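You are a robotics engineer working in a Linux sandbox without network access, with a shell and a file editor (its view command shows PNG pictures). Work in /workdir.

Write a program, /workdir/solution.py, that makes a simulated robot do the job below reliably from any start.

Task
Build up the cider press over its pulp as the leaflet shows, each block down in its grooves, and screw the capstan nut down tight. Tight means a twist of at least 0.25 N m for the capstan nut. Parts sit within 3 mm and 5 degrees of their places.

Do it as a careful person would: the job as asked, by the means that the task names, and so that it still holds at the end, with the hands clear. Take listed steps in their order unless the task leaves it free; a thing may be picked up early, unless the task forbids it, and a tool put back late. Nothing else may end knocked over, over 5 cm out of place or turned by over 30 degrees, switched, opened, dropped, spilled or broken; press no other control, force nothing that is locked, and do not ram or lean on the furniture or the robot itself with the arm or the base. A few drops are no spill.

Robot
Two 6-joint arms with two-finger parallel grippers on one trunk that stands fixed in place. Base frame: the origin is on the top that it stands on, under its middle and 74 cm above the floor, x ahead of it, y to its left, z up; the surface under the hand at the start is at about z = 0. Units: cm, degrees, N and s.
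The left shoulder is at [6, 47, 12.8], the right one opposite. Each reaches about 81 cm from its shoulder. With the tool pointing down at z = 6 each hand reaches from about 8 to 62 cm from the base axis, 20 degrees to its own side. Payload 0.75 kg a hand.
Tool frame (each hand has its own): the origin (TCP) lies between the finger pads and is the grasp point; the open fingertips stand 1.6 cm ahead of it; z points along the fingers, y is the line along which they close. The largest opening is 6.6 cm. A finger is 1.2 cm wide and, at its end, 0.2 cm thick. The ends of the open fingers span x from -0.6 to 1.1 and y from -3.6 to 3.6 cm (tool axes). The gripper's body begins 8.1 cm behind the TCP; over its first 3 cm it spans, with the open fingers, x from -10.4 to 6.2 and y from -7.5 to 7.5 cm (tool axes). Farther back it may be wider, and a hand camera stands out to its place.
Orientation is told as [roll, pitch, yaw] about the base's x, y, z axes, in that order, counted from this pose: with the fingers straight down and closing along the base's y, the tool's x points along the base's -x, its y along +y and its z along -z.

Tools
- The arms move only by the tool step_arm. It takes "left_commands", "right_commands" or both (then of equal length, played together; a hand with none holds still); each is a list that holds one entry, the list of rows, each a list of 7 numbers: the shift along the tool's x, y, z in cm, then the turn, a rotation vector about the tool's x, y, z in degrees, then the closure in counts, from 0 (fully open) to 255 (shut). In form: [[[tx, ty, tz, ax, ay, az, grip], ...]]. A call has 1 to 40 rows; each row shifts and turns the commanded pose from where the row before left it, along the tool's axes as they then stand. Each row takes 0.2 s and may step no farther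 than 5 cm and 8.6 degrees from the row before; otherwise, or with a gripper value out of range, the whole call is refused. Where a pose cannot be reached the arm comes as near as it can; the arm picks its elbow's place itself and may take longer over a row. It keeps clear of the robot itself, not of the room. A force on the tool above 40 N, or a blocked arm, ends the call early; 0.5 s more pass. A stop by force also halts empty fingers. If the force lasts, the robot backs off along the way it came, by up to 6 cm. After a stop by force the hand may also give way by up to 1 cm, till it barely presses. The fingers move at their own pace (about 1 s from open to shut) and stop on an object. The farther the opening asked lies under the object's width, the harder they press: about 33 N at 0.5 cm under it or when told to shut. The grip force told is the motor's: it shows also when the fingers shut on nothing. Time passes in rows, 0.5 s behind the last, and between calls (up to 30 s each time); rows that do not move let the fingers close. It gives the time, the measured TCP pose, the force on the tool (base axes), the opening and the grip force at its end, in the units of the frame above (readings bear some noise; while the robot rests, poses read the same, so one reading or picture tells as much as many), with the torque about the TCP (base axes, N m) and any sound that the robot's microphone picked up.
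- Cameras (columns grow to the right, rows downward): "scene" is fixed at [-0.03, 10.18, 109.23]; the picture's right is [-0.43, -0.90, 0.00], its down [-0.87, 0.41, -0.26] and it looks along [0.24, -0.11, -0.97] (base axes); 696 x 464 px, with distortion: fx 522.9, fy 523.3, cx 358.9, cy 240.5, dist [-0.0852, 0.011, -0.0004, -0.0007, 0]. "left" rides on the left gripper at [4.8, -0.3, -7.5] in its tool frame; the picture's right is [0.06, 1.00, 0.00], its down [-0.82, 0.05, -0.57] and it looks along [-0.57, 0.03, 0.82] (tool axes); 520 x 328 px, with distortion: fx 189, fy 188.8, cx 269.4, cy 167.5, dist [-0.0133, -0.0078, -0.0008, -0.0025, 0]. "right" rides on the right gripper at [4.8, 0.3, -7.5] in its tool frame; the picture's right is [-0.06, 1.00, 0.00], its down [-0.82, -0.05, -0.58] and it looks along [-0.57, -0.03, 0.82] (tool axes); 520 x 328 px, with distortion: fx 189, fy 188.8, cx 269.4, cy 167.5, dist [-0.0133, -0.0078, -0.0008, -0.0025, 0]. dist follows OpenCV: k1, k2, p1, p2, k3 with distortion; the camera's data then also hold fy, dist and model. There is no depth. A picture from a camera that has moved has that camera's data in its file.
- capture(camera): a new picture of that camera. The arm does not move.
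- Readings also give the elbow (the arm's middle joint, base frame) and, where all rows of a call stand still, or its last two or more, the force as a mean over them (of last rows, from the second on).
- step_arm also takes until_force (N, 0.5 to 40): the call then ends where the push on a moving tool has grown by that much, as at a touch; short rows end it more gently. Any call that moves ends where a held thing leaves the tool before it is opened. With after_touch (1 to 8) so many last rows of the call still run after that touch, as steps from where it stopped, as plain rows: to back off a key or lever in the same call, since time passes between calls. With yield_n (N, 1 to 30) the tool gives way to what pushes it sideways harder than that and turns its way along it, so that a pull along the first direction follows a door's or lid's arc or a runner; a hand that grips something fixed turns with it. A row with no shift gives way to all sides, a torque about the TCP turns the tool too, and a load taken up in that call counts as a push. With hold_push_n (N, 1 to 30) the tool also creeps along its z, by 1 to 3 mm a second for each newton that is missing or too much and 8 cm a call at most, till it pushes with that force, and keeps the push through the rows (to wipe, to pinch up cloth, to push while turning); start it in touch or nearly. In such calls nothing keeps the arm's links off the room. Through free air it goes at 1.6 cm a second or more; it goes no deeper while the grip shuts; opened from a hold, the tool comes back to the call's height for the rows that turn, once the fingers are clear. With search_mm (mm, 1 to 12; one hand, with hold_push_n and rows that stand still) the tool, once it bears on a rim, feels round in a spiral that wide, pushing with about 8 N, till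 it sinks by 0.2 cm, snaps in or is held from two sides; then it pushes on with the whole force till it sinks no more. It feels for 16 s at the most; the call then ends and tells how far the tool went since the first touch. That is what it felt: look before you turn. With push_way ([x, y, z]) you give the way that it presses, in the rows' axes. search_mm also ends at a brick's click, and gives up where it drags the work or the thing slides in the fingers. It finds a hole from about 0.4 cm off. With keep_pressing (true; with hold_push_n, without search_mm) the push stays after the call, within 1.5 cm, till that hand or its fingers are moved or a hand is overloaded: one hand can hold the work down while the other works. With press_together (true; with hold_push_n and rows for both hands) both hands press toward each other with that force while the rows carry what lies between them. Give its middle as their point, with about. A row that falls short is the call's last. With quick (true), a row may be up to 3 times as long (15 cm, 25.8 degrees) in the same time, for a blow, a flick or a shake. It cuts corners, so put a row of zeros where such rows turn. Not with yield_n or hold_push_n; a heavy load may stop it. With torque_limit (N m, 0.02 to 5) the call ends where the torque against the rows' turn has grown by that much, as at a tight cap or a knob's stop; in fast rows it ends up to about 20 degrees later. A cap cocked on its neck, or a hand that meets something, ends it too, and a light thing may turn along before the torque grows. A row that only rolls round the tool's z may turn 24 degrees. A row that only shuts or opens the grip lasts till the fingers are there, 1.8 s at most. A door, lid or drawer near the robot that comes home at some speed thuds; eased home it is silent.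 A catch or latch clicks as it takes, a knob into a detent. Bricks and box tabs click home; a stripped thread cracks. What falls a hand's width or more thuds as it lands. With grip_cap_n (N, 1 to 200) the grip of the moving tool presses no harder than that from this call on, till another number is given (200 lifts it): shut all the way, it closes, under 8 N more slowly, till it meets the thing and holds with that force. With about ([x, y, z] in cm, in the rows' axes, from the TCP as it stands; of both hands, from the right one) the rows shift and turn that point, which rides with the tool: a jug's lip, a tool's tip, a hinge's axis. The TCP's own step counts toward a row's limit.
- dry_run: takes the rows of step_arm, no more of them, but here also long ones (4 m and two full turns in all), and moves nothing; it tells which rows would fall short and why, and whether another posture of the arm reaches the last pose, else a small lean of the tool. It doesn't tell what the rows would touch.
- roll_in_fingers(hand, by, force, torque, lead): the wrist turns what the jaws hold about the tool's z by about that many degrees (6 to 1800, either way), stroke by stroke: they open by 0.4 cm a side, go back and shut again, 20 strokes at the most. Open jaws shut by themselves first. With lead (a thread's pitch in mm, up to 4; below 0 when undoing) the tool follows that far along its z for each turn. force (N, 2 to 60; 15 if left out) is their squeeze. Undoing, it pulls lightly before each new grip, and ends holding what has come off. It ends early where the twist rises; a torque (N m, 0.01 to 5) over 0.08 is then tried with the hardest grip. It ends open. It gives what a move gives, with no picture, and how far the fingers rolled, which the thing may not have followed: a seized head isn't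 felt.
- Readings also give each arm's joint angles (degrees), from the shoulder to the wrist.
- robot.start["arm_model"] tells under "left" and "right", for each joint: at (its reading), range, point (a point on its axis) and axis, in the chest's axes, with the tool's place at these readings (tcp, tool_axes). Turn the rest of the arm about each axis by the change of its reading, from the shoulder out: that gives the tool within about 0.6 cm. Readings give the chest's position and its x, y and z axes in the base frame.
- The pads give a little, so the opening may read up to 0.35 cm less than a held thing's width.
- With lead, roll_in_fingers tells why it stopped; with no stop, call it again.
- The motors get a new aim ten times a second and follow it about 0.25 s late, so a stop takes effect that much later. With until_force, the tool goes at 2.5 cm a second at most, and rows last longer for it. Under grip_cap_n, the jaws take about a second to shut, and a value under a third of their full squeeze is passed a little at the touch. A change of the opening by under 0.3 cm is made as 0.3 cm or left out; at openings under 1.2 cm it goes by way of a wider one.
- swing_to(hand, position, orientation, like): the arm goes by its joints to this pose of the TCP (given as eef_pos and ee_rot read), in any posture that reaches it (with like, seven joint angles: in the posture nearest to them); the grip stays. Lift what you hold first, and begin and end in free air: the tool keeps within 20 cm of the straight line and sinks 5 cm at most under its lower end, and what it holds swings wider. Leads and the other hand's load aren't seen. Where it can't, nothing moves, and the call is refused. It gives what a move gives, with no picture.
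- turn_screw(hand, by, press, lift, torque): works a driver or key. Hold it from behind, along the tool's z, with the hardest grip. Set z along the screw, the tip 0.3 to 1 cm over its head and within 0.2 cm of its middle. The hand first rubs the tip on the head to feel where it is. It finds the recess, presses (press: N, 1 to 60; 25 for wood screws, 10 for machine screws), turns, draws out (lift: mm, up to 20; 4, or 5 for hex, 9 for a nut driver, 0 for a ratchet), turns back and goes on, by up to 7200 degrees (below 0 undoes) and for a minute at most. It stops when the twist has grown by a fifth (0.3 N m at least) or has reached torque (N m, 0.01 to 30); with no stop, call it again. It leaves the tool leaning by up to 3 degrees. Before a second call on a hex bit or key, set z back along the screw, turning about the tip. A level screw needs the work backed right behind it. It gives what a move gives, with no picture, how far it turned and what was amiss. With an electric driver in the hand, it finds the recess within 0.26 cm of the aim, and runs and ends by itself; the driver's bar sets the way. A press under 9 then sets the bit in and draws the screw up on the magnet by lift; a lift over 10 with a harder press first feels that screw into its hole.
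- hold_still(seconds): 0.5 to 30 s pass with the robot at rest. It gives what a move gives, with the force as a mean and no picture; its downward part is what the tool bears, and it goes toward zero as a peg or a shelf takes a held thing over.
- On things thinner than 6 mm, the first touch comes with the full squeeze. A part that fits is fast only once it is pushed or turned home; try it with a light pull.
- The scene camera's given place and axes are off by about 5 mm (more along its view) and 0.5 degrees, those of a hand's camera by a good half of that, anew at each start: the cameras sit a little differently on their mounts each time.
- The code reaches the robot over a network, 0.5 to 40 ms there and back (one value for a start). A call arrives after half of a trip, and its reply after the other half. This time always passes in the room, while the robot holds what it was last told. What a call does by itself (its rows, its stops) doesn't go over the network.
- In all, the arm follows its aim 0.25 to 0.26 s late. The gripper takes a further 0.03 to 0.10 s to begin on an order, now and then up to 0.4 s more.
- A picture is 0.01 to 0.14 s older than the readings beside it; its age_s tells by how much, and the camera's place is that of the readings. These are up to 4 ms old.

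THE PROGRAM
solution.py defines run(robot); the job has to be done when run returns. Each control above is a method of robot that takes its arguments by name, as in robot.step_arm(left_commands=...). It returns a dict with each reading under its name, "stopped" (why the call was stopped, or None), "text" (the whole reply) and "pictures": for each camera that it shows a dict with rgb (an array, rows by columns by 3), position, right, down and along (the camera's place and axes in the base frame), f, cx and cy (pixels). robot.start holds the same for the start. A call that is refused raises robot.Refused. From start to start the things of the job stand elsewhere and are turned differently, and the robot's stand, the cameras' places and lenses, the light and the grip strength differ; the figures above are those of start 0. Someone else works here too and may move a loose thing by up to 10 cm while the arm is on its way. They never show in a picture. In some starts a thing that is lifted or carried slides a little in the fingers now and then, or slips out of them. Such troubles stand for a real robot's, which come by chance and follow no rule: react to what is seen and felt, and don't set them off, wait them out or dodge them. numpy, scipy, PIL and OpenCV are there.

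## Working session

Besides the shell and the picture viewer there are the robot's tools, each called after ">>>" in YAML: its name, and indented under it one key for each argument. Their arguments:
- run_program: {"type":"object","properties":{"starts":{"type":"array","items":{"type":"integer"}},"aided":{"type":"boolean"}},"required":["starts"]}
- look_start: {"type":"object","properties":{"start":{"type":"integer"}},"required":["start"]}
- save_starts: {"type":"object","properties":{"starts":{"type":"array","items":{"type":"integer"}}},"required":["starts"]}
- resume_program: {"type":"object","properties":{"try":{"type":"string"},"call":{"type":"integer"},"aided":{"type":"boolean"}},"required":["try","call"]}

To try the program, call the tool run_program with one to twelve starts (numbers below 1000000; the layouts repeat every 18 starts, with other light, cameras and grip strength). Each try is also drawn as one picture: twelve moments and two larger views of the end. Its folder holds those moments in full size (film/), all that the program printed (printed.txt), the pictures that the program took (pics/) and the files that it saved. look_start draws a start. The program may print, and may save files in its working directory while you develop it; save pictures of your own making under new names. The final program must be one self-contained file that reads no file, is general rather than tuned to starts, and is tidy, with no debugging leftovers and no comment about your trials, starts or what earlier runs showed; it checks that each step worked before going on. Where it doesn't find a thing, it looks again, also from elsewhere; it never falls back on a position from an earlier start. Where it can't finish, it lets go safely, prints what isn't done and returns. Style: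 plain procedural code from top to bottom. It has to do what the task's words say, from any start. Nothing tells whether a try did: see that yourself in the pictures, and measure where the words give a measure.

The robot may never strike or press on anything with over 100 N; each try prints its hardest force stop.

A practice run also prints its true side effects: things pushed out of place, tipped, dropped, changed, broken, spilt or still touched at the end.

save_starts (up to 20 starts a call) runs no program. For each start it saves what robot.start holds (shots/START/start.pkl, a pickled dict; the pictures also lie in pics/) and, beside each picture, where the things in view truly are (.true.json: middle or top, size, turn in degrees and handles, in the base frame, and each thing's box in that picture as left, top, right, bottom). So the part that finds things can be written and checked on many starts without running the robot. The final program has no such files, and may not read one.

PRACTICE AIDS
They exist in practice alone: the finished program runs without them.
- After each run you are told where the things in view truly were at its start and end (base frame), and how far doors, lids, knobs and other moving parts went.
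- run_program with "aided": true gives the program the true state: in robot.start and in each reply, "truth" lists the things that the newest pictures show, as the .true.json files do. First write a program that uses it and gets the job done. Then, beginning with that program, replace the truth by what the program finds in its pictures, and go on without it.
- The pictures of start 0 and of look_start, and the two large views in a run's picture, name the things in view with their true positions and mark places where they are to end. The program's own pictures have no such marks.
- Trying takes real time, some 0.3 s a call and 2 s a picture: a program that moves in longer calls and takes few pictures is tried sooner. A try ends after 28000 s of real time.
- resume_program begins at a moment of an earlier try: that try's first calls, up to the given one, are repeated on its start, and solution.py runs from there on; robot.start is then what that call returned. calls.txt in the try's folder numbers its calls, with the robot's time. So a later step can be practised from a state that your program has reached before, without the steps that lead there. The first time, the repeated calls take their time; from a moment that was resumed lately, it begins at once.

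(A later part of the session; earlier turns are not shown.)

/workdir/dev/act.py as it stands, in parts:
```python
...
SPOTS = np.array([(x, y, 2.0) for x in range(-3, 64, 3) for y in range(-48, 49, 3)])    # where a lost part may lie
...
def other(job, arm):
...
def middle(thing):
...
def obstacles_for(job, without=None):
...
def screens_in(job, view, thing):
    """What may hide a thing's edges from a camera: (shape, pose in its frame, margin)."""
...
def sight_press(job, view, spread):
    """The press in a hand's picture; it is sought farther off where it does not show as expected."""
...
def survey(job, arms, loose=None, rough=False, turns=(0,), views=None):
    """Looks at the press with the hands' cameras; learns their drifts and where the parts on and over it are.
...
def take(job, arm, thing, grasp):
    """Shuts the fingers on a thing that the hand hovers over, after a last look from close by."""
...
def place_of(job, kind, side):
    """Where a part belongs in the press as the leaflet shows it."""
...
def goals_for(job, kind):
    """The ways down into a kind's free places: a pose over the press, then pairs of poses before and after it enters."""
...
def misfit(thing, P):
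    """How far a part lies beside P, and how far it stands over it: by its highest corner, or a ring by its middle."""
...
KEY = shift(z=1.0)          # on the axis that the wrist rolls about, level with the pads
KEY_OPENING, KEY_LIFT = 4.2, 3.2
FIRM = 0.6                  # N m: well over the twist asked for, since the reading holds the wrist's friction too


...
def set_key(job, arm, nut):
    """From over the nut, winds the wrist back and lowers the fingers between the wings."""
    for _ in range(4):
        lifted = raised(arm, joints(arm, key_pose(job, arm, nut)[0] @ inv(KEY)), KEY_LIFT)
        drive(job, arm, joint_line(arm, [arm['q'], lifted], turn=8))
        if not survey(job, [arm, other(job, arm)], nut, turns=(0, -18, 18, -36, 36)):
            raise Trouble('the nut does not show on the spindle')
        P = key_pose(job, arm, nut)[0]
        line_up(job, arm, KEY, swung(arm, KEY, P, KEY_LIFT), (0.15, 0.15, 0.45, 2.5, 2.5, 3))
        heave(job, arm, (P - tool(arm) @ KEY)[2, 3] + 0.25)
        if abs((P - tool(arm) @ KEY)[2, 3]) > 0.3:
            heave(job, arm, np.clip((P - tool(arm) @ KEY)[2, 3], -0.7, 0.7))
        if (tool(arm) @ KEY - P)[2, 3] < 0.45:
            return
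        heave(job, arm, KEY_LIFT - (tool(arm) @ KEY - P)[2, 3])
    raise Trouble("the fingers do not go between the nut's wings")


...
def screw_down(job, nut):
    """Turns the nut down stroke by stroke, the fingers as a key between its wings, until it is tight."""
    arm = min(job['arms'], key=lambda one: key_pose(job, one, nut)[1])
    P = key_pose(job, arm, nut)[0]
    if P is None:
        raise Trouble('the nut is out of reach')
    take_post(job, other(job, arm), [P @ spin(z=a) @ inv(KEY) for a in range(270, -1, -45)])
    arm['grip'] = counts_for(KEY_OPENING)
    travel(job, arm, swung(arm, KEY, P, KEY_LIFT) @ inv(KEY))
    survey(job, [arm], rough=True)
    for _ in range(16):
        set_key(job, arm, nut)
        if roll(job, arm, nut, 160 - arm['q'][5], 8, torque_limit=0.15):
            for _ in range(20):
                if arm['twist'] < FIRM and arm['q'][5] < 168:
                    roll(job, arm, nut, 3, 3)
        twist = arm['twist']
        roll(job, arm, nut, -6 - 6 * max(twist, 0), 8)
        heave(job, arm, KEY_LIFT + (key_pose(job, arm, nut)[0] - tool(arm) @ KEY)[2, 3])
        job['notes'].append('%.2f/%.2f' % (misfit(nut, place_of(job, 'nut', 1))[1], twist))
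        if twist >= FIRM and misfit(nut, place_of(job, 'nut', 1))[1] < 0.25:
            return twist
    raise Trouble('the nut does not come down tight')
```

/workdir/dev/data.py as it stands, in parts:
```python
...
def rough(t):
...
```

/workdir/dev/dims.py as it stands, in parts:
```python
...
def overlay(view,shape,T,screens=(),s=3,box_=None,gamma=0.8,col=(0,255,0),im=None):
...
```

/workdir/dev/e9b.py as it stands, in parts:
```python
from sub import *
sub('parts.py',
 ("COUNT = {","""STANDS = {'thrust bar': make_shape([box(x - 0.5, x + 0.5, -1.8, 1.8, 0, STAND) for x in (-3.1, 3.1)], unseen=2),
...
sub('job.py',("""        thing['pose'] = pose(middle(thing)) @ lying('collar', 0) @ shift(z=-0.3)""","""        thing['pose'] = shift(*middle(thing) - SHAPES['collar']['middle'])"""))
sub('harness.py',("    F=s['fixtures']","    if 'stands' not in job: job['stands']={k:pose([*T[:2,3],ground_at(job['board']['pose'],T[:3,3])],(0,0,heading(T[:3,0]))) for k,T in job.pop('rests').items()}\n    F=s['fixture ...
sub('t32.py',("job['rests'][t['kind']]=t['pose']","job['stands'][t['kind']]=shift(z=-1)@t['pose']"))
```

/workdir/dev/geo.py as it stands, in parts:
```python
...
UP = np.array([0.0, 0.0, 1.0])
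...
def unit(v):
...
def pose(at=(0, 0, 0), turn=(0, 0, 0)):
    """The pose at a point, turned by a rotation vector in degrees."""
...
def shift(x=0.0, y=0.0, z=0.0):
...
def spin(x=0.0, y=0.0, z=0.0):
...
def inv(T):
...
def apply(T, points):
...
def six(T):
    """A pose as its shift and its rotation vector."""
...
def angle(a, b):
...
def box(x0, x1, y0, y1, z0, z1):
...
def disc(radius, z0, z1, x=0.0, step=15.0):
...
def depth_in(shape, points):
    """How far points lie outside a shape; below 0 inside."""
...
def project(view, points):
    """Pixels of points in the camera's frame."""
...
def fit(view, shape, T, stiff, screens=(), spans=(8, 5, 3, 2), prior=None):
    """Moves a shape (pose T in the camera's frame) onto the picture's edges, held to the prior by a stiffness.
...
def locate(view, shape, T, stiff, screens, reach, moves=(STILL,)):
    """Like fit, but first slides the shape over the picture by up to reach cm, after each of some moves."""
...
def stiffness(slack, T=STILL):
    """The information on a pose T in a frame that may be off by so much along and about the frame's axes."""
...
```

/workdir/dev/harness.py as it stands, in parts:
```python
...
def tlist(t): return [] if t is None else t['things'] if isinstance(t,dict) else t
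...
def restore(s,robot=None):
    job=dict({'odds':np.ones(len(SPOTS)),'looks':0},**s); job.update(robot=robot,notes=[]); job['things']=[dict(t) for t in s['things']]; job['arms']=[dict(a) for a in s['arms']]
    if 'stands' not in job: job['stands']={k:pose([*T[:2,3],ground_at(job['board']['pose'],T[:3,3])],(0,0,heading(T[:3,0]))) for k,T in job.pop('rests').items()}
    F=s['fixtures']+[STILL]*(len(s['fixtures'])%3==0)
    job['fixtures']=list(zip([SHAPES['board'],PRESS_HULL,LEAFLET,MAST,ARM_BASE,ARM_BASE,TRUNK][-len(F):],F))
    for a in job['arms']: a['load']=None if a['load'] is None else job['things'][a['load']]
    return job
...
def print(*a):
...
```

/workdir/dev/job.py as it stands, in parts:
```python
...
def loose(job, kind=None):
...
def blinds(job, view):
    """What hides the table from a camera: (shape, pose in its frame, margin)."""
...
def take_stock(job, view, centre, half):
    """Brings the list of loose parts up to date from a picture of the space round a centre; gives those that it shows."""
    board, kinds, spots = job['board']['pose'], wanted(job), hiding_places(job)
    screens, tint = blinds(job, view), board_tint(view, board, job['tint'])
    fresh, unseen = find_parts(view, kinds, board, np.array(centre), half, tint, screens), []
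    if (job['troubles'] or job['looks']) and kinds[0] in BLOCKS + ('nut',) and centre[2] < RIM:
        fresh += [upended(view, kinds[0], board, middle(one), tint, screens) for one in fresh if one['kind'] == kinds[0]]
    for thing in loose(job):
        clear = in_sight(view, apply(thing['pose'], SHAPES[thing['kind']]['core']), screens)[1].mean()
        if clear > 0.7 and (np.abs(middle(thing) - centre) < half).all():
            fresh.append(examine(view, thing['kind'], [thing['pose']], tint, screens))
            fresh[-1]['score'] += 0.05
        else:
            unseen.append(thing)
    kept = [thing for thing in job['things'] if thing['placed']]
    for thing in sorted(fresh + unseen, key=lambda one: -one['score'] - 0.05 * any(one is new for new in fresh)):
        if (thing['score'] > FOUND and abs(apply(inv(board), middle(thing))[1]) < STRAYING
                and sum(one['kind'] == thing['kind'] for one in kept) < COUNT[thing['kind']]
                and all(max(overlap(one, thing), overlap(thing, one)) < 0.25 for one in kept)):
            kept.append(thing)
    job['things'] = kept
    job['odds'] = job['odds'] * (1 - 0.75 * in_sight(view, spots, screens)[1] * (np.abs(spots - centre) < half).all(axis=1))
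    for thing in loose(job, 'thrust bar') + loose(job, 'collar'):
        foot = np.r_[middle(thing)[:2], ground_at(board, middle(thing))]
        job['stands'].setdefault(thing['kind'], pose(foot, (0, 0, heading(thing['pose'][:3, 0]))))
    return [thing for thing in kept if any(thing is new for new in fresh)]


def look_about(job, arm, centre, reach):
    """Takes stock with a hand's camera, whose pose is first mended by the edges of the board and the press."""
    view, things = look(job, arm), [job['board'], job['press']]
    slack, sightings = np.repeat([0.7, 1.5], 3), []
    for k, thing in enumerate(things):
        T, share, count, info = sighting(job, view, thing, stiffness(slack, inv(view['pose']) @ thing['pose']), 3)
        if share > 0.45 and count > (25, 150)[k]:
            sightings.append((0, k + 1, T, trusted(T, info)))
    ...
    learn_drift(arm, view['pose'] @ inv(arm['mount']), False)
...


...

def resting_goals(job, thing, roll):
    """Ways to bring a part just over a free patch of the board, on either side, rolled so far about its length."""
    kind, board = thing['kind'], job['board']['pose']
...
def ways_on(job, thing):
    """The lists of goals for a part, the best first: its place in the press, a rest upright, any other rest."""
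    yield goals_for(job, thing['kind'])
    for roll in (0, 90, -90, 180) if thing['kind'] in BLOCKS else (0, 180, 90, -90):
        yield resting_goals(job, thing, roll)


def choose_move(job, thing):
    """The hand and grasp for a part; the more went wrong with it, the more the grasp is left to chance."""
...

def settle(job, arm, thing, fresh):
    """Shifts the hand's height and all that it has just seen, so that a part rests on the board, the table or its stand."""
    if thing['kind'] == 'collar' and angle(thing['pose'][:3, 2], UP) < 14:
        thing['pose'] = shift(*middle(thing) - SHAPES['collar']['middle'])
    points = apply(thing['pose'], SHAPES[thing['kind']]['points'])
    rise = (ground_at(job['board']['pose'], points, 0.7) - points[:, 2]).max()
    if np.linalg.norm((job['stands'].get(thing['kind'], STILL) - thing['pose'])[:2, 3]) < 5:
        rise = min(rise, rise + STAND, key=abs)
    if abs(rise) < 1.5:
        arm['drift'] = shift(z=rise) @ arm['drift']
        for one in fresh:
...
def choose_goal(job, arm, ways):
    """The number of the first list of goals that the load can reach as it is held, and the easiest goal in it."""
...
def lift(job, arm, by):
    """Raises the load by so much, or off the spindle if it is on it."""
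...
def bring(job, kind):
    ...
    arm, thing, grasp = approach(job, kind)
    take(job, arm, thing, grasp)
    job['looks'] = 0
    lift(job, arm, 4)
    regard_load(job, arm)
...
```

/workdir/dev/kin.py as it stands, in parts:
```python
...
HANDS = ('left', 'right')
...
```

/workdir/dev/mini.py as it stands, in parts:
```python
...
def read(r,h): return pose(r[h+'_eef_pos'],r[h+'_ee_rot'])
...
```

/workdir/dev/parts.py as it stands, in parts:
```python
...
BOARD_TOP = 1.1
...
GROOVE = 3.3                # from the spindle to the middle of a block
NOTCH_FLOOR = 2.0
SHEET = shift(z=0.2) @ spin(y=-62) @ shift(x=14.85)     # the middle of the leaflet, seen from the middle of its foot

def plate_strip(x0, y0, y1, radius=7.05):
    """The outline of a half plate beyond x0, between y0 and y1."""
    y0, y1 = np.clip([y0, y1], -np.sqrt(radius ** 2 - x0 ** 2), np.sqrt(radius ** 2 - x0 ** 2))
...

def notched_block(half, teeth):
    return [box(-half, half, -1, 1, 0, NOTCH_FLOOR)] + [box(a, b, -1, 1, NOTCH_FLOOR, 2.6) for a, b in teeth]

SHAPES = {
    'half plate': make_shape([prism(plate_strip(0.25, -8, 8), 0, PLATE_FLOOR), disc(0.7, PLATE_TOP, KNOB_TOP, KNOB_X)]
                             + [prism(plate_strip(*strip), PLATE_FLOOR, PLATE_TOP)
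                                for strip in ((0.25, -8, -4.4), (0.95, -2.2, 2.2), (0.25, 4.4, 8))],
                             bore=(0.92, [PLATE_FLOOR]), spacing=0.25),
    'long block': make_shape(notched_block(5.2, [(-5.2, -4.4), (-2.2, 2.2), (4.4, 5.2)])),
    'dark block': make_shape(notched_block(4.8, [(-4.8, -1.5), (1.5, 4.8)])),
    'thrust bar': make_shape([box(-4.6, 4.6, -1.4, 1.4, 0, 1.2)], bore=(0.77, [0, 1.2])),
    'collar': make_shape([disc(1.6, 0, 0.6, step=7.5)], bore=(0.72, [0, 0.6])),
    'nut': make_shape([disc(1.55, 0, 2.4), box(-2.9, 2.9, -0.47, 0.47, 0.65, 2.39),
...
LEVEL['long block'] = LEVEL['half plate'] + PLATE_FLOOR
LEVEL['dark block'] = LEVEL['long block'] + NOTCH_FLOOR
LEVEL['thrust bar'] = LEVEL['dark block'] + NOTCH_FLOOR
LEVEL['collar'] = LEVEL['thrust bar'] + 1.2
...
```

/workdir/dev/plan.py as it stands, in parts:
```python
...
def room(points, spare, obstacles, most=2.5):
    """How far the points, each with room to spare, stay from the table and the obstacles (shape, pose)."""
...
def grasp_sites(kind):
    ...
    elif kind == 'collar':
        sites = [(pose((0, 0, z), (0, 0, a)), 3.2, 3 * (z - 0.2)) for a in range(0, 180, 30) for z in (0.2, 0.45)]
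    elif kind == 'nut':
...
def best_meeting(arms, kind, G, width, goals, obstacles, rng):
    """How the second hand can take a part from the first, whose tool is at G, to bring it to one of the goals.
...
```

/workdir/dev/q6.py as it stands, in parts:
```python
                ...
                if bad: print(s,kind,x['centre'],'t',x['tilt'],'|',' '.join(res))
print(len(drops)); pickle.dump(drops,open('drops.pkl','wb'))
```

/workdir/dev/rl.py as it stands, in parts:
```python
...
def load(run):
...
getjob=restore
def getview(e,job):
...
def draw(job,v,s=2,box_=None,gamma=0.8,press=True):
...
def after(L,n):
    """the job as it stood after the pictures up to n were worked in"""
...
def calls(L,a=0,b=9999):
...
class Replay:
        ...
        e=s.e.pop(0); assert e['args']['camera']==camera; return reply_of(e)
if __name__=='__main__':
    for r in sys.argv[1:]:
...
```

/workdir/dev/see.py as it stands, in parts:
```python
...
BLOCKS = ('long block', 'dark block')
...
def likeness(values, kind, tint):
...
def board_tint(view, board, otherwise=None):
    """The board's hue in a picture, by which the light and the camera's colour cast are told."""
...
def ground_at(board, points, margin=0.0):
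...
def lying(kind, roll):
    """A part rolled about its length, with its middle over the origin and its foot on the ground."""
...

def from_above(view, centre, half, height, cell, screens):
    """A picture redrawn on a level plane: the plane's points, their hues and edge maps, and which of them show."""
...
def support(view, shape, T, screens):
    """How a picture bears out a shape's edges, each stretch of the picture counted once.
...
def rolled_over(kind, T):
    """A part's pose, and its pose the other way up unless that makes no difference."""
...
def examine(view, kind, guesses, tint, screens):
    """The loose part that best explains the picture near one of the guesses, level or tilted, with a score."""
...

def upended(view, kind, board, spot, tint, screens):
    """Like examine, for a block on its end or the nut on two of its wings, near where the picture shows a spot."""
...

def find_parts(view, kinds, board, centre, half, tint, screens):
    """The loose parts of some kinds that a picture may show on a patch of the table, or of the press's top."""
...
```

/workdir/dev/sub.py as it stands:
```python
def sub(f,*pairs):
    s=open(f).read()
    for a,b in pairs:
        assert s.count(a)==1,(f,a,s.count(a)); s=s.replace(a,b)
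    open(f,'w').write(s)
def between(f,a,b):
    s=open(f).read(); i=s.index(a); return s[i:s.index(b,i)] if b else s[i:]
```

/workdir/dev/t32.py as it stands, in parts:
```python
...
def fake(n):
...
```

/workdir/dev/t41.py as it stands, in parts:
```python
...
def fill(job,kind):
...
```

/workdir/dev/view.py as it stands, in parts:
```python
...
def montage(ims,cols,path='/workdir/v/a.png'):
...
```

View /workdir/v/a.png

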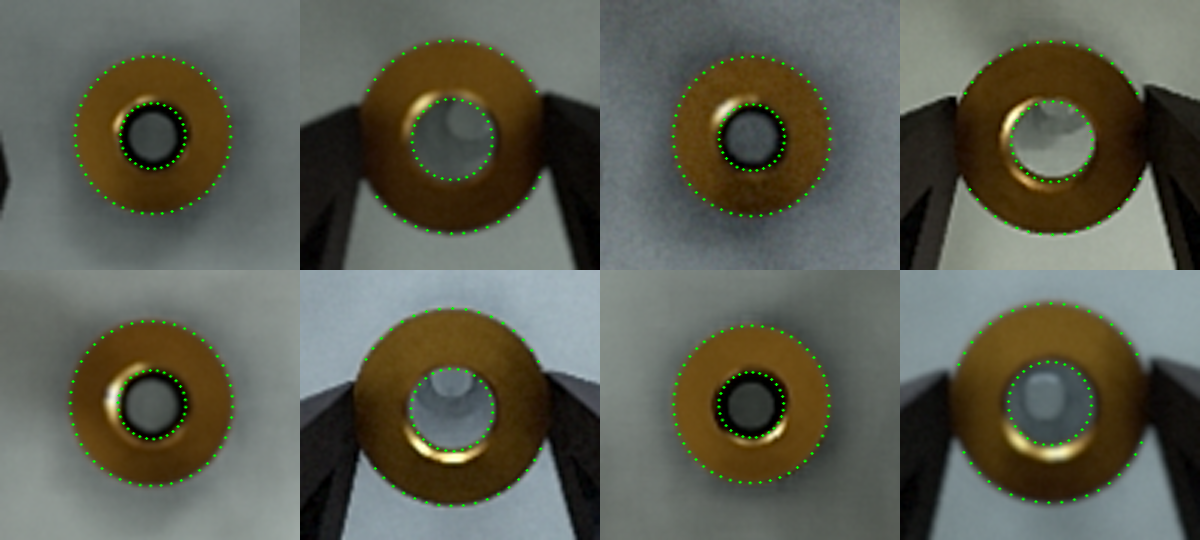

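```bash
cd /workdir/dev; export OPENBLAS_NUM_THREADS=1; cat > e9c.py <<'EOF'
from sub import *
sub('parts.py',
 ("NOTCH_FLOOR = 2.0\n","LONG_FLOOR, DARK_FLOOR = 2.0, 2.1   # the floors of the blocks' notches\n"),
 ("def notched_block(half, teeth):\n    return [box(-half, half, -1, 1, 0, NOTCH_FLOOR)] + [box(a, b, -1, 1, NOTCH_FLOOR, 2.6) for a, b in teeth]",
  "def notched_block(half, floor, teeth):\n    return [box(-half, half, -1, 1, 0, floor)] + [box(a, b, -1, 1, floor, 2.6) for a, b in teeth]"),
 ("notched_block(5.2, [","notched_block(5.2, LONG_FLOOR, ["),
 ("notched_block(4.8, [","notched_block(4.8, DARK_FLOOR, ["),
 ("[disc(1.6, 0, 0.6, step=7.5)], bore=(0.72,","[disc(1.73, 0, 0.6, step=7.5)], bore=(0.745,"),
 ("LEVEL['long block'] + NOTCH_FLOOR","LEVEL['long block'] + LONG_FLOOR"),
 ("LEVEL['dark block'] + NOTCH_FLOOR","LEVEL['dark block'] + DARK_FLOOR"))
sub('plan.py',("(0, 0, a)), 3.2, 3 *","(0, 0, a)), 3.35, 3 *"))
EOF
python3 e9c.py; cat > c7.py <<'EOF'
# odd stances and general drops: what take_stock now makes of the logged pictures
from rl import *
def again(L,n,kind,troubles=1,centre=None):
    e=L[n]; j=getjob(e['job']); j['robot']=Replay([e]); j['troubles']=troubles; arm=j['arms'][HANDS.index(e['args']['camera'])]
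    import job as J
    w=J.wanted; J.wanted=lambda job:[kind]+[k for k in w(job) if k!=kind]
    t0=time.time(); fresh=look_about(j,arm,np.array(centre),17); J.wanted=w
    return j,fresh,time.time()-t0
import time
if __name__=='__main__':
  drops=pickle.load(open('drops.pkl','rb')); Ls={}
  for s,n,kind,x,caps in drops:
    odd=(kind in('nut','thrust bar') and 60<x['tilt']<120) or (kind=='half plate' and x['tilt']>60)
    if len(sys.argv)>1 or odd:
        L=Ls.setdefault(s,None) or load('025:'+s); Ls[s]=L; res=[]; bad=False
        for m in caps:
            j,fresh,dt=again(L,m,kind,centre=[*np.array(x['centre'][:2])+1,2]); t=min([t for t in fresh if t['kind']==kind],key=lambda t:np.linalg.norm(middle(t)-x['centre']),default=None)
            if t is None: res.append('%d:-'%m); bad=True; continue
            tilt=angle(t['pose'][:3,2],UP); d=abs(tilt-x['tilt']); dd=np.linalg.norm(middle(t)-x['centre'])
            if kind in('thrust bar','collar'): d=min(d,abs(180-tilt-x['tilt']))
            res.append('%d:d%.1f t%.0f s%.2f %.0fs'%(m,dd,tilt,t['score'],dt)); bad|=dd>2 or d>12
        if bad or odd: print(s,kind,x['centre'],'t',x['tilt'],'|',*res,flush=True)
  L=load('023:62')
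  for e in L[199:]:
    if e['call']=='capture' and 'look_about' in e['stack'] and e['n']<260:
        tr=[t for t in tlist(e['reply'].get('truth')) if rough(t)[0]=='dark block' and t['centre'][2]<10]
        if not tr: continue
        j,fresh,dt=again(L,e['n'],'dark block',centre=[*tr[0]['centre'][:2],2])
        print(e['n'],tr[0]['centre'],tr[0]['tilt'],[(middle(t).round(1).tolist(),round(abs(t['pose'][2,0]),2),round(t['score'],2)) for t in fresh if t['kind']=='dark block'],round(dt),flush=True)
EOF
python3 c7.py
```

```text
Traceback (most recent call last):
  File "/workdir/dev/c7.py", line 17, in <module>
    j,fresh,dt=again(L,m,kind,centre=[*np.array(x['centre'][:2])+1,2]); t=min([t for t in fresh if t['kind']==kind],key=lambda t:np.linalg.norm(middle(t)-x['centre']),default=None)
               ~~~~~^^^^^^^^^^^^^^^^^^^^^^^^^^^^^^^^^^^^^^^^^^^^^^^^^^
  File "/workdir/dev/c7.py", line 7, in again
    t0=time.time(); fresh=look_about(j,arm,np.array(centre),17); J.wanted=w
                          ~~~~~~~~~~^^^^^^^^^^^^^^^^^^^^^^^^^^^
  File "/workdir/dev/job.py", line 109, in look_about
    return take_stock(job, view, centre, (reach, reach, 7))
  File "/workdir/dev/job.py", line 92, in take_stock
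    job['odds'] = job['odds'] * (1 - 0.75 * in_sight(view, spots, screens)[1] * (np.abs(spots - centre) < half).all(axis=1))
                  ~~~~~~~~~~~~^~~~~~~~~~~~~~~~~~~~~~~~~~~~~~~~~~~~~~~~~~~~~~~~~~~~~~~~~~~~~~~~~~~~~~~~~~~~~~~~~~~~~~~~~~~~~~
ValueError: operands could not be broadcast together with shapes (851,) (759,) 
```

```bash
cd /workdir/dev; export OPENBLAS_NUM_THREADS=1; python3 - <<'EOF'
from sub import *
sub('harness.py',("    F=s['fixtures']","    if len(job['odds'])!=len(SPOTS): job['odds']=np.ones(len(SPOTS))\n    F=s['fixtures']"))
EOF
python3 c7.py
```

```text
72 nut [23.5, -14.2, 3.5] t 90 | 291:- 293:-
73 half plate [16.0, 12.1, 1.4] t 167 | 164:d0.3 t169 s0.53 6s 166:d0.4 t173 s0.72 7s
78 thrust bar [33.0, 18.6, 2.5] t 90 | 116:d0.9 t101 s0.72 5s 118:d1.1 t92 s0.68 4s
202 [16.5, -24.7, 1.9] 13 [([16.7, -24.0, 2.0], np.float64(0.12), np.float64(0.52))] 7
240 [42.6, -13.4, 5.9] 90 [([43.0, -13.2, 5.7], np.float64(1.0), np.float64(0.61))] 6
245 [42.6, -13.4, 5.9] 90 [] 4
247 [42.6, -13.4, 5.9] 90 [([43.2, -13.1, 5.4], np.float64(1.0), np.float64(0.66))] 4
249 [42.6, -13.4, 5.9] 90 [] 4
251 [42.6, -13.4, 5.9] 90 [([43.4, -13.0, 5.6], np.float64(1.0), np.float64(0.59))] 6
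253 [42.6, -13.4, 5.9] 90 [([43.0, -13.2, 5.6], np.float64(1.0), np.float64(0.52))] 3
258 [42.6, -13.4, 5.9] 90 [] 5
```

```bash
cd /workdir/dev; export OPENBLAS_NUM_THREADS=1; cat > c8.py <<'EOF'
from c7 import *
import job as J
ims=[]
for run,n,kind,c in (('025:72',291,'nut',(23.5,-14.2,3.5)),('025:72',293,'nut',(23.5,-14.2,3.5)),('023:62',245,'dark block',(42.6,-13.4,5.9)),('023:62',249,'dark block',(42.6,-13.4,5.9))):
    L=load(run); got=[]
    def up(*a):
        r=upended(*a); got.append(r); print('  from',a[3].round(1),'->',middle(r).round(1),round(r['score'],2)); return r
    J.upended=up
    j,fresh,dt=again(L,n,kind,centre=[c[0],c[1],2]); v,_=getview(L[n],j)
    print(run,n,[(t['kind'],middle(t).round(1).tolist(),round(t['score'],2)) for t in fresh])
    r=upended(v,kind,j['board']['pose'],np.array(c),board_tint(v,j['board']['pose'],j['tint']),blinds(j,v)); print('  direct',middle(r).round(1),r['score'])
    p=project(v,apply(inv(v['pose']),c)).astype(int); b=(max(0,p[0]-60),max(0,p[1]-45),max(0,p[0]-60)+120,max(0,p[1]-45)+90)
    ims.append(overlay(v,SHAPES[kind],inv(v['pose'])@r['pose'],[],s=4,box_=b))
montage(ims,2)
EOF
python3 c8.py
```

```text
025:72 291 [('collar', [35.3, -16.5, 1.6], np.float64(0.62)), ('long block', [30.5, -15.7, 2.5], np.float64(0.49)), ('dark block', [22.1, -1.1, 2.1], np.float64(0.36))]
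  direct [ 23.  -14.4   2.9] 0.5463581373262691
025:72 293 [('collar', [35.3, -16.5, 1.7], np.float64(0.73)), ('long block', [30.5, -15.8, 2.5], np.float64(0.52)), ('dark block', [22.1, -1.1, 2.0], np.float64(0.45))]
  direct [ 23.  -14.4   2.9] 0.43595611271082757
  from [ 50.3 -11.2   1.3] -> [ 50.9 -12.4   4.8] 0.06
  from [51.9 -3.3  1.3] -> [54.5 -5.   4.7] 0.12
023:62 245 []
  direct [ 43.  -13.1   6. ] 0.5770254465737321
  from [52.1 -9.2  1.3] -> [54.1 -6.2  4.8] 0.15
023:62 249 []
  direct [ 43.  -13.2   5.7] 0.6010031947761186
```

View /workdir/v/a.png

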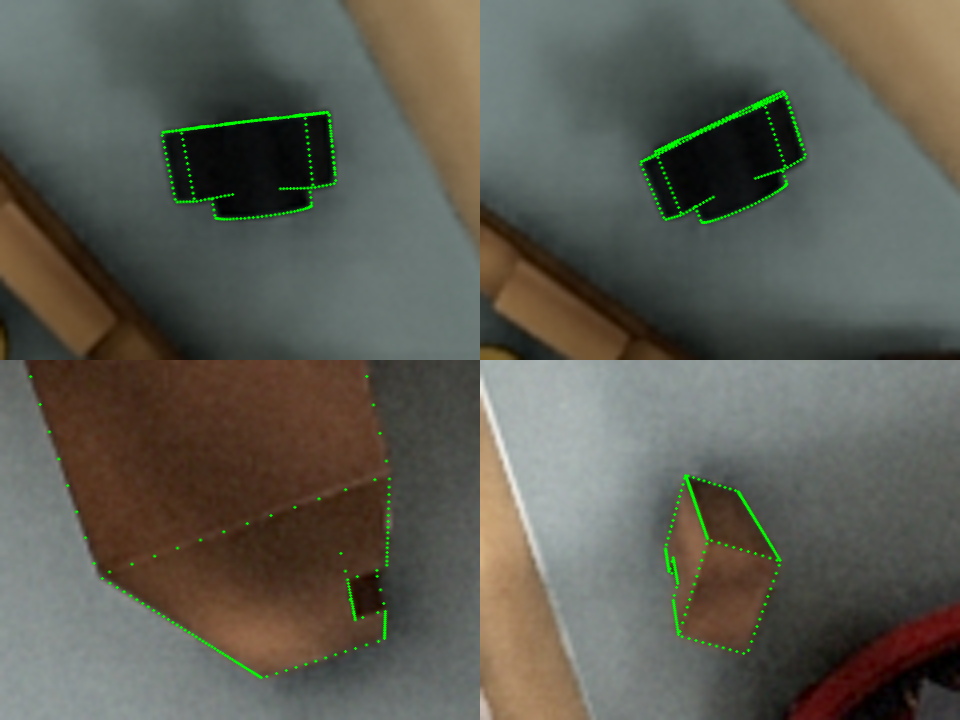

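```bash
cd /workdir/dev; export OPENBLAS_NUM_THREADS=1; cat > e9d.py <<'EOF'
from sub import *
sub('see.py',
 (between('see.py','def upended','def find_parts'),''))
s=open('see.py').read()+'''

def find_upended(view, kind, board, centre, half, tint, screens):
    """Like find_parts, for a block that stands on its end or the nut on two of its wings, at patches of their hue."""
    shape, found = SHAPES[kind], []
    R = (spin(x=90) @ spin(z=45) if kind == 'nut' else spin(y=90)) @ shift(*-shape['middle'])
    height, turns = -apply(R, shape['corners'])[:, 2].min(), [inv(R) @ spin(z=a) @ R for a in range(0, 360, 15)]
    plane = from_above(view, centre, half, height + BOARD_TOP, 0.25, screens)
    alike = cv2.GaussianBlur(likeness(plane['hues'], kind, tint) * plane['clear'], (0, 0), 4)
    tops = np.argwhere((alike == cv2.dilate(alike, np.ones((25, 25)))) & (alike > 0.2))
    for y, x in sorted(tops, key=lambda top: -alike[tuple(top)])[:4]:
        T = shift(*plane['points'][y, x, :2], height + ground_at(board, plane['points'][y, x])) @ R
        T = locate(view, shape, inv(view['pose']) @ T, stiffness((3, 3, 0.3, 2, 2, 90), R), screens, 4, turns)[0]
        found.append(examine(view, kind, [view['pose'] @ T], tint, screens))
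    return found
'''
open('see.py','w').write(s)
sub('job.py',("        fresh += [upended(view, kinds[0], board, middle(one), tint, screens) for one in fresh if one['kind'] == kinds[0]]\n","        fresh += find_upended(view, kinds[0], board, centre, half, tint, screens)\n"))
EOF
python3 e9d.py; python3 c7.py; python3 c7.py all > c7.out; cat c7.out | grep -v '^2[0-9][0-9] '
```

```text
72 nut [23.5, -14.2, 3.5] t 90 | 291:d0.8 t90 s0.55 9s 293:d0.8 t92 s0.44 8s
73 half plate [16.0, 12.1, 1.4] t 167 | 164:d0.3 t169 s0.53 5s 166:d0.4 t173 s0.72 6s
78 thrust bar [33.0, 18.6, 2.5] t 90 | 116:d0.9 t101 s0.72 5s 118:d1.1 t92 s0.68 4s
202 [16.5, -24.7, 1.9] 13 [([16.7, -24.0, 2.0], np.float64(0.12), np.float64(0.52))] 5
240 [42.6, -13.4, 5.9] 90 [([43.0, -13.2, 5.7], np.float64(1.0), np.float64(0.61))] 4
245 [42.6, -13.4, 5.9] 90 [([43.0, -13.1, 6.0], np.float64(1.0), np.float64(0.58))] 5
247 [42.6, -13.4, 5.9] 90 [([43.2, -13.1, 5.4], np.float64(1.0), np.float64(0.66))] 3
249 [42.6, -13.4, 5.9] 90 [([43.0, -13.2, 5.6], np.float64(1.0), np.float64(0.6))] 4
251 [42.6, -13.4, 5.9] 90 [([43.4, -13.0, 5.5], np.float64(1.0), np.float64(0.59))] 4
253 [42.6, -13.4, 5.9] 90 [([43.0, -13.2, 5.6], np.float64(1.0), np.float64(0.52))] 3
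258 [42.6, -13.4, 5.9] 90 [([43.0, -13.3, 5.6], np.float64(1.0), np.float64(0.56))] 5
Still running in the background as job /tmp/bash_jobs.1000/61bb45523c1c (pid 7823).
```

```bash
cd /workdir/dev; cat /tmp/bash_jobs.1000/61bb45523c1c/rc 2>/dev/null; grep -v '^2[0-9][0-9] ' c7.out
cat > t42.py <<'EOF'
# offline chain of moves from odd stances until the part can be inserted
from t41 import *
def stance(kind,name):
    if name=='end': R=spin(y=90)@shift(*-SHAPES[kind]['middle'])
    elif name=='wings': R=spin(x=90)@spin(z=45)@shift(*-SHAPES[kind]['middle'])
    elif name=='knob': R=spin(y=180-13)@shift(*-SHAPES[kind]['middle'])
    else: return lying(kind,name)
    return shift(z=-apply(R,SHAPES[kind]['corners'])[:,2].min())@R
def chain(job,th):
    s=''
    for step in range(4):
        arm,g=choose_move(job,th); arm.update(load=th,grasp=g,hold=inv(g['held'])); s+=arm['name'][0].upper()+'G'*(g['graze']>0)
        number,goal=choose_goal(job,arm,ways_on(job,th))
        m=number>1 and best_meeting([arm,other(job,arm)],th['kind'],g['held'],g['width'],goals_for(job,th['kind']),obstacles_for(job,th),job['dice'])
        arm['load']=None
        if m: return s+'p'
        if number==0: return s
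        th['pose']=shift(z=-0.4)@goal[-1]; s+='r%d'%number
    return s+'...'
if __name__=='__main__':
  rng=np.random.default_rng(1)
  for kind,name in [c for c in (('nut',180),('nut','wings'),('long block','end'),('long block',180),('half plate','knob'),('thrust bar',90),('thrust bar',0),('collar',0),('nut',0)) if len(sys.argv)<2 or c[0] in sys.argv[1:]]:
    out=[]
    for k in range(6):
        job=fake(int(rng.choice([0,1,2,4,7]))); fill(job,kind); th=loose(job,kind)[0]
        while True:
            at=np.array([rng.uniform(14,46),rng.uniform(-28,28),0]); at[2]=ground_at(job['board']['pose'],at)
            th['pose']=pose(at,(0,0,rng.uniform(0,360)))@stance(kind,name); pts=apply(th['pose'],SHAPES[kind]['points'])
            if room(pts,np.full(len(pts),-0.1),obstacles_for(job,th))>0.05 and room(pts+(0,0,.0),np.full(len(pts),-1.),obstacles_for(job,th)[1:])>.9 and np.hypot(*(at-job['press']['pose'][:3,3])[:2])>13: break
        t0=time.time()
        try: r=chain(job,th)
        except Trouble as e: r='FAIL(%s)'%str(e)[:14]
        out.append('%d,%d:%s %ds'%(*at[:2],r,time.time()-t0))
    print(kind,name,' | '.join(out),flush=True)
EOF
export OPENBLAS_NUM_THREADS=1; timeout 560 python3 t42.py
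```

```text
72 nut [23.5, -14.2, 3.5] t 90 | 291:d0.8 t90 s0.55 9s 293:d0.8 t92 s0.44 9s
73 long block [33.8, -22.5, 2.4] t 75 | 87:d0.2 t91 s0.38 10s 89:-
73 half plate [16.0, 12.1, 1.4] t 167 | 164:d0.3 t169 s0.53 6s 166:d0.4 t173 s0.72 7s
73 thrust bar [33.5, 15.2, 1.7] t 0 | 235:d0.3 t9 s0.44 7s 237:d0.3 t14 s0.57 7s
76 nut [31.0, -28.6, 2.3] t 180 | 118:d0.6 t6 s0.57 13s 120:d0.9 t180 s0.65 12s
76 dark block [39.0, -15.7, 3.4] t 139 | 192:d6.7 t91 s0.33 9s 194:d6.7 t89 s0.41 7s
78 thrust bar [31.9, 20.1, 1.7] t 0 | 20:d1.3 t13 s0.70 5s 22:d1.3 t11 s0.70 5s
78 collar [38.2, -27.3, 1.4] t 0 | 77:- 79:d1.0 t5 s0.69 8s
78 thrust bar [33.0, 18.6, 2.5] t 90 | 116:d0.9 t101 s0.72 5s 118:d1.1 t92 s0.68 5s
nut 180 44,-19:Rp 6s | 22,14:Lp 6s | 45,25:Lp 6s | 31,-12:Rp 5s | 30,-21:Rp 5s | 15,1:Lr2Lp 11s
nut wings 34,19:Lp 4s | 22,19:Lp 4s | 38,-19:Rp 5s | 35,16:Lp 4s | 20,-23:Rp 5s | 41,21:Lp 4s
long block end 14,8:FAIL(the long block) 7s | 40,-12:FAIL(the long block) 9s | 39,25:L 3s | 29,22:L 4s | 14,9:FAIL(the long block) 10s | 40,21:L 2s
long block 180 19,-5:Rp 20s | 34,17:Lp 11s | 20,27:Lp 9s | 23,-10:Rp 13s | 45,15:Lp 11s | 29,-16:Rp 11s
half plate knob 17,13:FAIL(the half plate) 7s | 26,26:Lp 9s | 14,0:FAIL(the half plate) 9s | 23,13:Lp 9s | 26,16:Lp 9s | 41,13:FAIL(the half plate) 8s
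thrust bar 90 39,-13:Rp 7s | 19,9:Lp 6s | 44,-19:Rp 7s | 44,25:Lp 6s | 41,24:Lp 5s | 23,-22:Rp 6s
thrust bar 0 35,-19:R 2s | 14,-23:R 1s | 28,21:L 2s | 16,25:LGr1L 16s | 39,16:L 1s | 34,25:L 2s
collar 0 16,-18:RG 21s | 28,18:LG 21s | 26,25:LG 22s | 32,-24:RG 20s | 25,-24:RG 20s | 15,-24:RG 23s
nut 0 32,17:L 0s | 23,18:L 0s | 39,18:L 0s | 34,-16:R 0s | 20,15:L 0s | 40,-25:R 0s
```

```bash
cd /workdir/dev; export OPENBLAS_NUM_THREADS=1; grep -n "lying(" *.py | grep -v "^e9\|^t[0-9]\|^[a-dfoq][0-9]" ; cat /tmp/bash_jobs.1000/61bb45523c1c/rc; tail -n +10 c7.out | grep -v '^2[0-9][0-9] '
```

```text
job.py:162:        poses += [pose(spot, (0, 0, a)) @ lying(kind, roll) for spot in spots[:4] for a in range(0, 360, 30)]
see.py:80:def lying(kind, roll):
see.py:99:    return PLATE_TOP if kind == 'half plate' else apply(lying(kind, roll), SHAPES[kind]['corners'])[:, 2].max()
see.py:106:    T, best, turns = lying(kind, roll), np.zeros(size), np.zeros(size)
see.py:110:        T = spin(z=turn) @ lying(kind, roll)
see.py:176:            guesses = [pose(feet[at], (0, 0, turns[at])) @ lying(kind, roll) for at, (_, turns, feet, roll) in zip(spots, matches)]
78 nut [23.8, -1.9, 2.3] t 0 | 208:- 210:-
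82 thrust bar [33.4, 19.5, 1.7] t 180 | 21:d0.7 t17 s0.67 8s 23:d0.5 t20 s0.77 7s
82 nut [11.1, -33.8, 1.2] t 180 | 92:d0.9 t177 s0.44 11s 94:d1.2 t3 s0.45 12s
82 thrust bar [34.3, 11.4, 1.7] t 180 | 126:d0.8 t14 s0.57 10s 128:d0.7 t14 s0.64 5s
82 long block [15.1, -12.2, 1.6] t 94 | 237:d0.7 t97 s0.48 11s 239:d0.7 t107 s0.52 14s
85 nut [26.0, -16.7, 2.3] t 180 | 35:d1.1 t3 s0.47 11s 37:d1.1 t179 s0.56 14s
85 long block [21.0, -11.9, 2.1] t 90 | 52:d0.7 t105 s0.56 12s 54:d0.7 t106 s0.62 10scat: /tmp/bash_jobs.1000/61bb45523c1c/rc: No such file or directory
```

```bash
cd /workdir/dev; export OPENBLAS_NUM_THREADS=1; cat > e9e.py <<'EOF'
from sub import *
sub('see.py',
 (between('see.py','def lying','def from_above'),'''def stood(kind, turn):
    """A part turned so, with its middle over the origin and its foot on the ground."""
    R = pose(turn=six(turn)[3:]) @ shift(*-SHAPES[kind]['middle'])
    return shift(z=-apply(R, SHAPES[kind]['corners'])[:, 2].min()) @ R


def lying(kind, roll):
    """A part on the ground, rolled so far about its length."""
    return stood(kind, spin(x=roll))


'''),
 ("""    R = (spin(x=90) @ spin(z=45) if kind == 'nut' else spin(y=90)) @ shift(*-shape['middle'])
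    height, turns = -apply(R, shape['corners'])[:, 2].min(), [inv(R) @ spin(z=a) @ R for a in range(0, 360, 15)]
    plane = from_above(view, centre, half, height + BOARD_TOP, 0.25, screens)
""","""    R = stood(kind, spin(x=90) @ spin(z=45) if kind == 'nut' else spin(y=90))
    turns = [inv(R) @ spin(z=a) @ R for a in range(0, 360, 15)]
    plane = from_above(view, centre, half, BOARD_TOP + apply(R, shape['middle'])[2], 0.25, screens)
"""),
 ("height + ground_at(board, plane['points'][y, x])","ground_at(board, plane['points'][y, x])"))
sub('job.py',
 ("""def resting_goals(job, thing, roll):
    \"\"\"Ways to bring a part just over a free patch of the board, on either side, rolled so far about its length.\"\"\"""",
  """def resting_goals(job, thing, turn):
    \"\"\"Ways to bring a part, turned so and with any heading, just over a free patch of the board.\"\"\""""),
 ("@ lying(kind, roll) for spot","@ stood(kind, turn) for spot"),
 ("""    for roll in (0, 90, -90, 180) if thing['kind'] in BLOCKS else (0, 180, 90, -90):
        yield resting_goals(job, thing, roll)
""","""    for roll in (0, 90, -90) if thing['kind'] in BLOCKS else (0,):
        yield resting_goals(job, thing, spin(x=roll))
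    yield resting_goals(job, thing, thing.get('lay', thing['pose']))
"""),
 ("its place in the press, a rest upright, any other rest.","its place in the press, a rest upright, on its side or as it lay."),
 ("    take(job, arm, thing, grasp)\n    job['looks'] = 0\n","    take(job, arm, thing, grasp)\n    job['looks'], thing['lay'] = 0, thing['pose']\n"),
 (between('job.py','def settle',"    if np.linalg.norm((job['stands']"),'''def settle(job, arm, thing, fresh):
    """Levels a part that leans on nothing, and shifts the hand and all that it has just seen so that the part rests."""
    outline, board = SHAPES[thing['kind']]['points'], job['board']['pose']
    points, face = apply(thing['pose'], outline), thing['pose'][:3, :3] @ unit(np.round(thing['pose'][2, :3]))
    leans = any(depth_in(shape, apply(inv(T), points)).min() < 0.5 for shape, T in obstacles_for(job, thing)[1:])
    if not (leans or np.ptp(ground_at(board, points))) and angle(face, UP) < 22 and thing['kind'] != 'half plate':
        thing['pose'] = pose(middle(thing), np.degrees(np.cross(face, UP))) @ shift(*-middle(thing)) @ thing['pose']
        points = apply(thing['pose'], outline)
    rise = (ground_at(board, points, 0.7) - points[:, 2]).max()
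'''))
EOF
python3 e9e.py; sed -i "s/arm.update(load=th,grasp=g,hold=inv(g\['held'\]));/arm.update(load=th,grasp=g,hold=inv(g['held'])); th['lay']=th['pose'];/" t42.py
(timeout 500 python3 t42.py 'long block' 'half plate' > t42.out 2>&1 &)
cat > c9.py <<'EOF'
from rl import *
for d in sorted(glob.glob('/workdir/runs/023*')):
    L=load(os.path.basename(d)); out={}
    for e in L[1:-2]:
        if e['call']=='capture' and ('regard_load' in e['stack'] or 'insert' in e['stack']) and 'take_post' not in e['stack']:
            j=after(L,e['n']); v,arm=getview(e,j); th=next((a['load'] for a in j['arms'] if a['load']),None)
            if not th or th['kind'] not in('nut',) or len(out.get(id(0),[]))>4: continue
            shape,sc=SHAPES[th['kind']],screens_in(j,v,th)
            ways=[fit(v,shape,inv(v['pose'])@T,stiffness([.2]*3+[2]*3),sc,(5,3,2))[0] for T in rolled_over(th['kind'],th['pose'])]
            s=[support(v,shape,T,sc)[0] for T in ways]
            out.setdefault(id(0),[]).append('%s%.0f/%.0f'%('o' if arm['load'] else 'w',*s))
    print(d[-2:],*out.get(id(0),[]))
EOF
python3 c9.py
```

```text
56 o45/14 o53/23 w9/1 o51/21 w9/2
57 o32/-0 o39/10 w11/2 o42/12 w10/2
59 o49/24 o39/23 w10/-0 o33/20 w10/2
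62
63 o32/6 o31/15 w6/-1 o33/16 w5/-2
64 o42/15 o42/14 w6/-0 o40/12 w6/2
65 o41/13 o46/17 w11/3 o48/14 w12/6
66 o51/25 o27/15 w5/-1 o24/13 w7/1
68 o55/8 o54/19 w11/3 o53/21 w14/3
69 o51/6 o53/24 w6/1 o51/23 w5/-1
70 o45/16 o41/14 w10/-2 o38/11 w10/0
71
```

```bash
cd /workdir/dev; export OPENBLAS_NUM_THREADS=1; python3 - <<'EOF'
from sub import *
sub('act.py',("        if twist >= FIRM and misfit(nut, place_of(job, 'nut', 1))[1] < 0.25:\n            return twist\n",
"""        if twist >= FIRM and survey(job, job['arms'], nut, turns=KEY_PLAY) and misfit(nut, place_of(job, 'nut', 1))[1] < 0.22:
            return twist
"""),("nut, turns=(0, -18, 18, -36, 36)):","nut, turns=KEY_PLAY):"),
("KEY_OPENING, KEY_LIFT = 4.2, 3.2\n","KEY_OPENING, KEY_LIFT = 4.2, 3.2\nKEY_PLAY = (0, -18, 18, -36, 36)    # degrees by which the nut may have turned more or less than the wrist\n"))
EOF
cat t42.out; python3 rl.py 023:63 023:68 023:64 | cut -c1-420; cat > c10.py <<'EOF'
from rl import *
ims=[]
for run in('023:63','023:66'):
    L=load(run); calls(L,1,10); e=L[7]; j=getjob(e['job']); v,arm=getview(e,j)
    ims.append(draw(j,v,1.5))
    f,far=sight_press(j,v,np.repeat([1.5,4.5],3)); print(f[1:3],far,six(inv(v['pose'])@j['press']['pose']@inv(f[0])).round(1))
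montage(ims,1)
EOF
python3 c10.py
```

```text
== 023_start63
 find_pre@1 take_pos@4
!! Trying again, since the press does not show.
 approach@8 take@10 glide@14 regard_l@15 insert(L half plate)@16 0.04/0.04 -> 0.07/0.01
 approach@33 take@35 glide@39 regard_l@40 insert(L half plate)@41 0.06/0.28 -> 0.08/-0.01
 approach@58 take@66 glide@70 regard_l@71 insert(R long block)@72 0.12/0.10 0.12/0.08 0.07/0.13 -> 0.14/0.10
 approach@96 take@102 glide@106 regard_l@107 pass_ove@108 insert(R long block)@120 0.01/0.10 -> 0.09/0.00
 approach@152 take@155 glide@167 regard_l@168
!! Trying again, since the right arm finds no free way.
 free_han@169
 approach@179 take@181 glide@185 regard_l@186 pass_ove@187 insert(L dark block)@204 0.03/0.05 -> 0.09/0.01
 approach@224 take@226 glide@230 regard_l@231 insert(R dark block)@232 0.10/0.67 0.09/0.17 -> 0.12/0.03
 approach@259 take@261 glide@267 regard_l@268 insert(L thrust bar)@269 0.18/0.47 0.10/0.11 0.15/0.27 -> 0.12/0.18
 approach@302 take@304 glide@308 regard_l@309 insert(R collar)@310 0.06/-0.10 -> 0.18/0.06
 approach@329 take@332 glide@336 regard_l@337 insert(R nut)@338 0.12/0.23 -> 0.22/1.18 screw_do@356 1.21/0.04 1.09/-0.01 0.91/0.04 0.74/0.05 0.60/0.10 0.50/0.07 0.38/0.03 0.25/0.69 leave@437
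!! The press is built up and the nut is tight (0.69 N m).
 @439
== 023_start68
 find_pre@1 take_pos@4
 approach@8 take@10 glide@14 regard_l@15 insert(L half plate)@16 0.10/-0.06 -> 0.10/-0.02
 approach@34 take@36 glide@42 regard_l@43 insert(L half plate)@44 0.07/0.07 -> 0.09/-0.03
 approach@63 take@65 glide@69 regard_l@70 insert(R long block)@71 0.12/0.04 0.07/0.03 -> 0.05/0.01
 approach@95 take@97 glide@102 regard_l@103 pass_ove@104 insert(L long block)@116
!! Trying again, since the left arm finds no free way.
 free_han@118
 approach@129 take@131 glide@135 regard_l@136 insert(L long block)@137 0.10/0.02 0.03/0.06 -> 0.05/-0.00
 approach@157 take@159 glide@163 regard_l@164 insert(R dark block)@165 0.08/0.04 -> 0.09/0.05
 approach@182 take@184 glide@188 regard_l@189 insert(R dark block)@190 0.07/0.07 -> 0.04/0.05
 approach@211 take@213 glide@218 regard_l@219 insert(L thrust bar)@220 0.13/-0.06 0.14/0.15 -> 0.14/0.12
 approach@245 take@247 glide@251 regard_l@252 insert(R collar)@253 0.10/0.08 -> 0.12/0.11
 approach@279 take@281 glide@285 regard_l@286 insert(R nut)@287 0.09/0.20 -> 0.01/1.20 screw_do@305 1.18/0.04 1.01/0.08 0.89/0.06 0.75/0.08 0.62/0.03 0.49/0.08 0.35/0.05 0.22/0.62 leave@396
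!! The press is built up and the nut is tight (0.62 N m).
 @398
== 023_start64
 find_pre@1 take_pos@4
 approach@8 take@10 glide@15 regard_l@16 insert(L half plate)@17 0.05/0.05 -> 0.04/-0.01
 approach@33 take@36 glide@42 regard_l@43 insert(L half plate)@44 0.06/0.23 -> 0.10/-0.03
 approach@62 take@64 glide@68 regard_l@69 insert(R long block)@70 0.12/0.10 0.10/0.07 -> 0.14/0.05
 approach@94 take@96 glide@100 regard_l@101 insert(R long block)@102 0.05/0.12 -> 0.07/0.12
 approach@121 take@123 glide@128 regard_l@129 insert(R dark block)@130 0.09/0.01 -> 0.13/0.03
 approach@150 take@152 glide@156 regard_l@157 insert(R dark block)@158 0.12/0.10 0.03/0.09 -> 0.06/0.12
 approach@186 take@188 glide@192 regard_l@193 set_down(L thrust bar)@194
 approach@202 take@208 glide@220 regard_l@221 set_down(L thrust bar)@222
 approach@230 take@232 glide@236 regard_l@237 insert(L thrust bar)@238 0.04/0.14 0.08/0.16 -> 0.04/0.18
 approach@266 take@268 glide@272 regard_l@273 insert(R collar)@274 0.09/-0.16 -> 0.05/0.09
 approach@294 take@296 glide@300 regard_l@301 insert(R nut)@302 0.11/-0.12 -> 0.10/1.24 screw_do@321 1.20/0.08 1.05/0.07 0.93/0.07 0.76/-0.00 0.62/0.01 0.50/0.01 0.18/0.06 0.18/0.06 0.08/0.70 leave@415
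!! The press is built up and the nut is tight (0.70 N m).
 @417
1 4.3 find_press/park/travel l17 p[27.57, 54.17, 30.15] F[7 1 7] op6.6 
2 8.2 find_press/park/travel r16 p[27.6, -54.23, 30.08] F[ 7 -3  7] op6.6 
3  find_press/look_down scene
4 30.9 take_post/travel l21 p[39.31, 9.46, 25.22] F[-12   8  -5] op6.6 
5  take_post/survey/look left
6 37.6 take_post/travel r21 p[39.67, -11.27, 25.27] F[-12  -7  -5] op6.6 
7  take_post/survey/look right
    !! Trying again, since the press does not show.
8 50.1 approach/travel l31 p[24.93, 17.82, 12.02] F[ 0 -2  5] op4.0 
9  approach/look_about/look left
10 56.1 take/line_up/glide l7 p[25.35, 18.43, 7.57] F[ 0 -1  6] op4.0 
(0.3292221147897112, 1381) False [-0.2 -1.3 -0.7  1.   0.8  1.7]
1 3.5 find_press/park/travel l13 p[27.65, 54.21, 30.03] F[8 3 7] op6.61 
2 7.7 find_press/park/travel r17 p[27.49, -54.21, 29.93] F[ 8 -3  7] op6.61 
3  find_press/look_down scene
4 32.2 take_post/travel l21 p[38.67, 9.84, 25.33] F[-11   9  -5] op6.61 
5  take_post/survey/look left
6 39.9 take_post/travel r21 p[39.14, -10.98, 25.39] F[-11  -8  -4] op6.61 
7  take_post/survey/look right
    !! Trying again, since the press does not show.
8 45.3 approach/travel l7 p[41.55, 25.13, 12.16] F[11 -6 -1] op3.99 
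9  approach/look_about/look left
10 54.6 take/line_up/glide l7 p[41.38, 24.99, 7.31] F[ 3 -1  6] op3.99 
(0.30977645223601113, 1382) False [ 0.3 -0.3 -0.3  3.5  1.1 -1.5]
```

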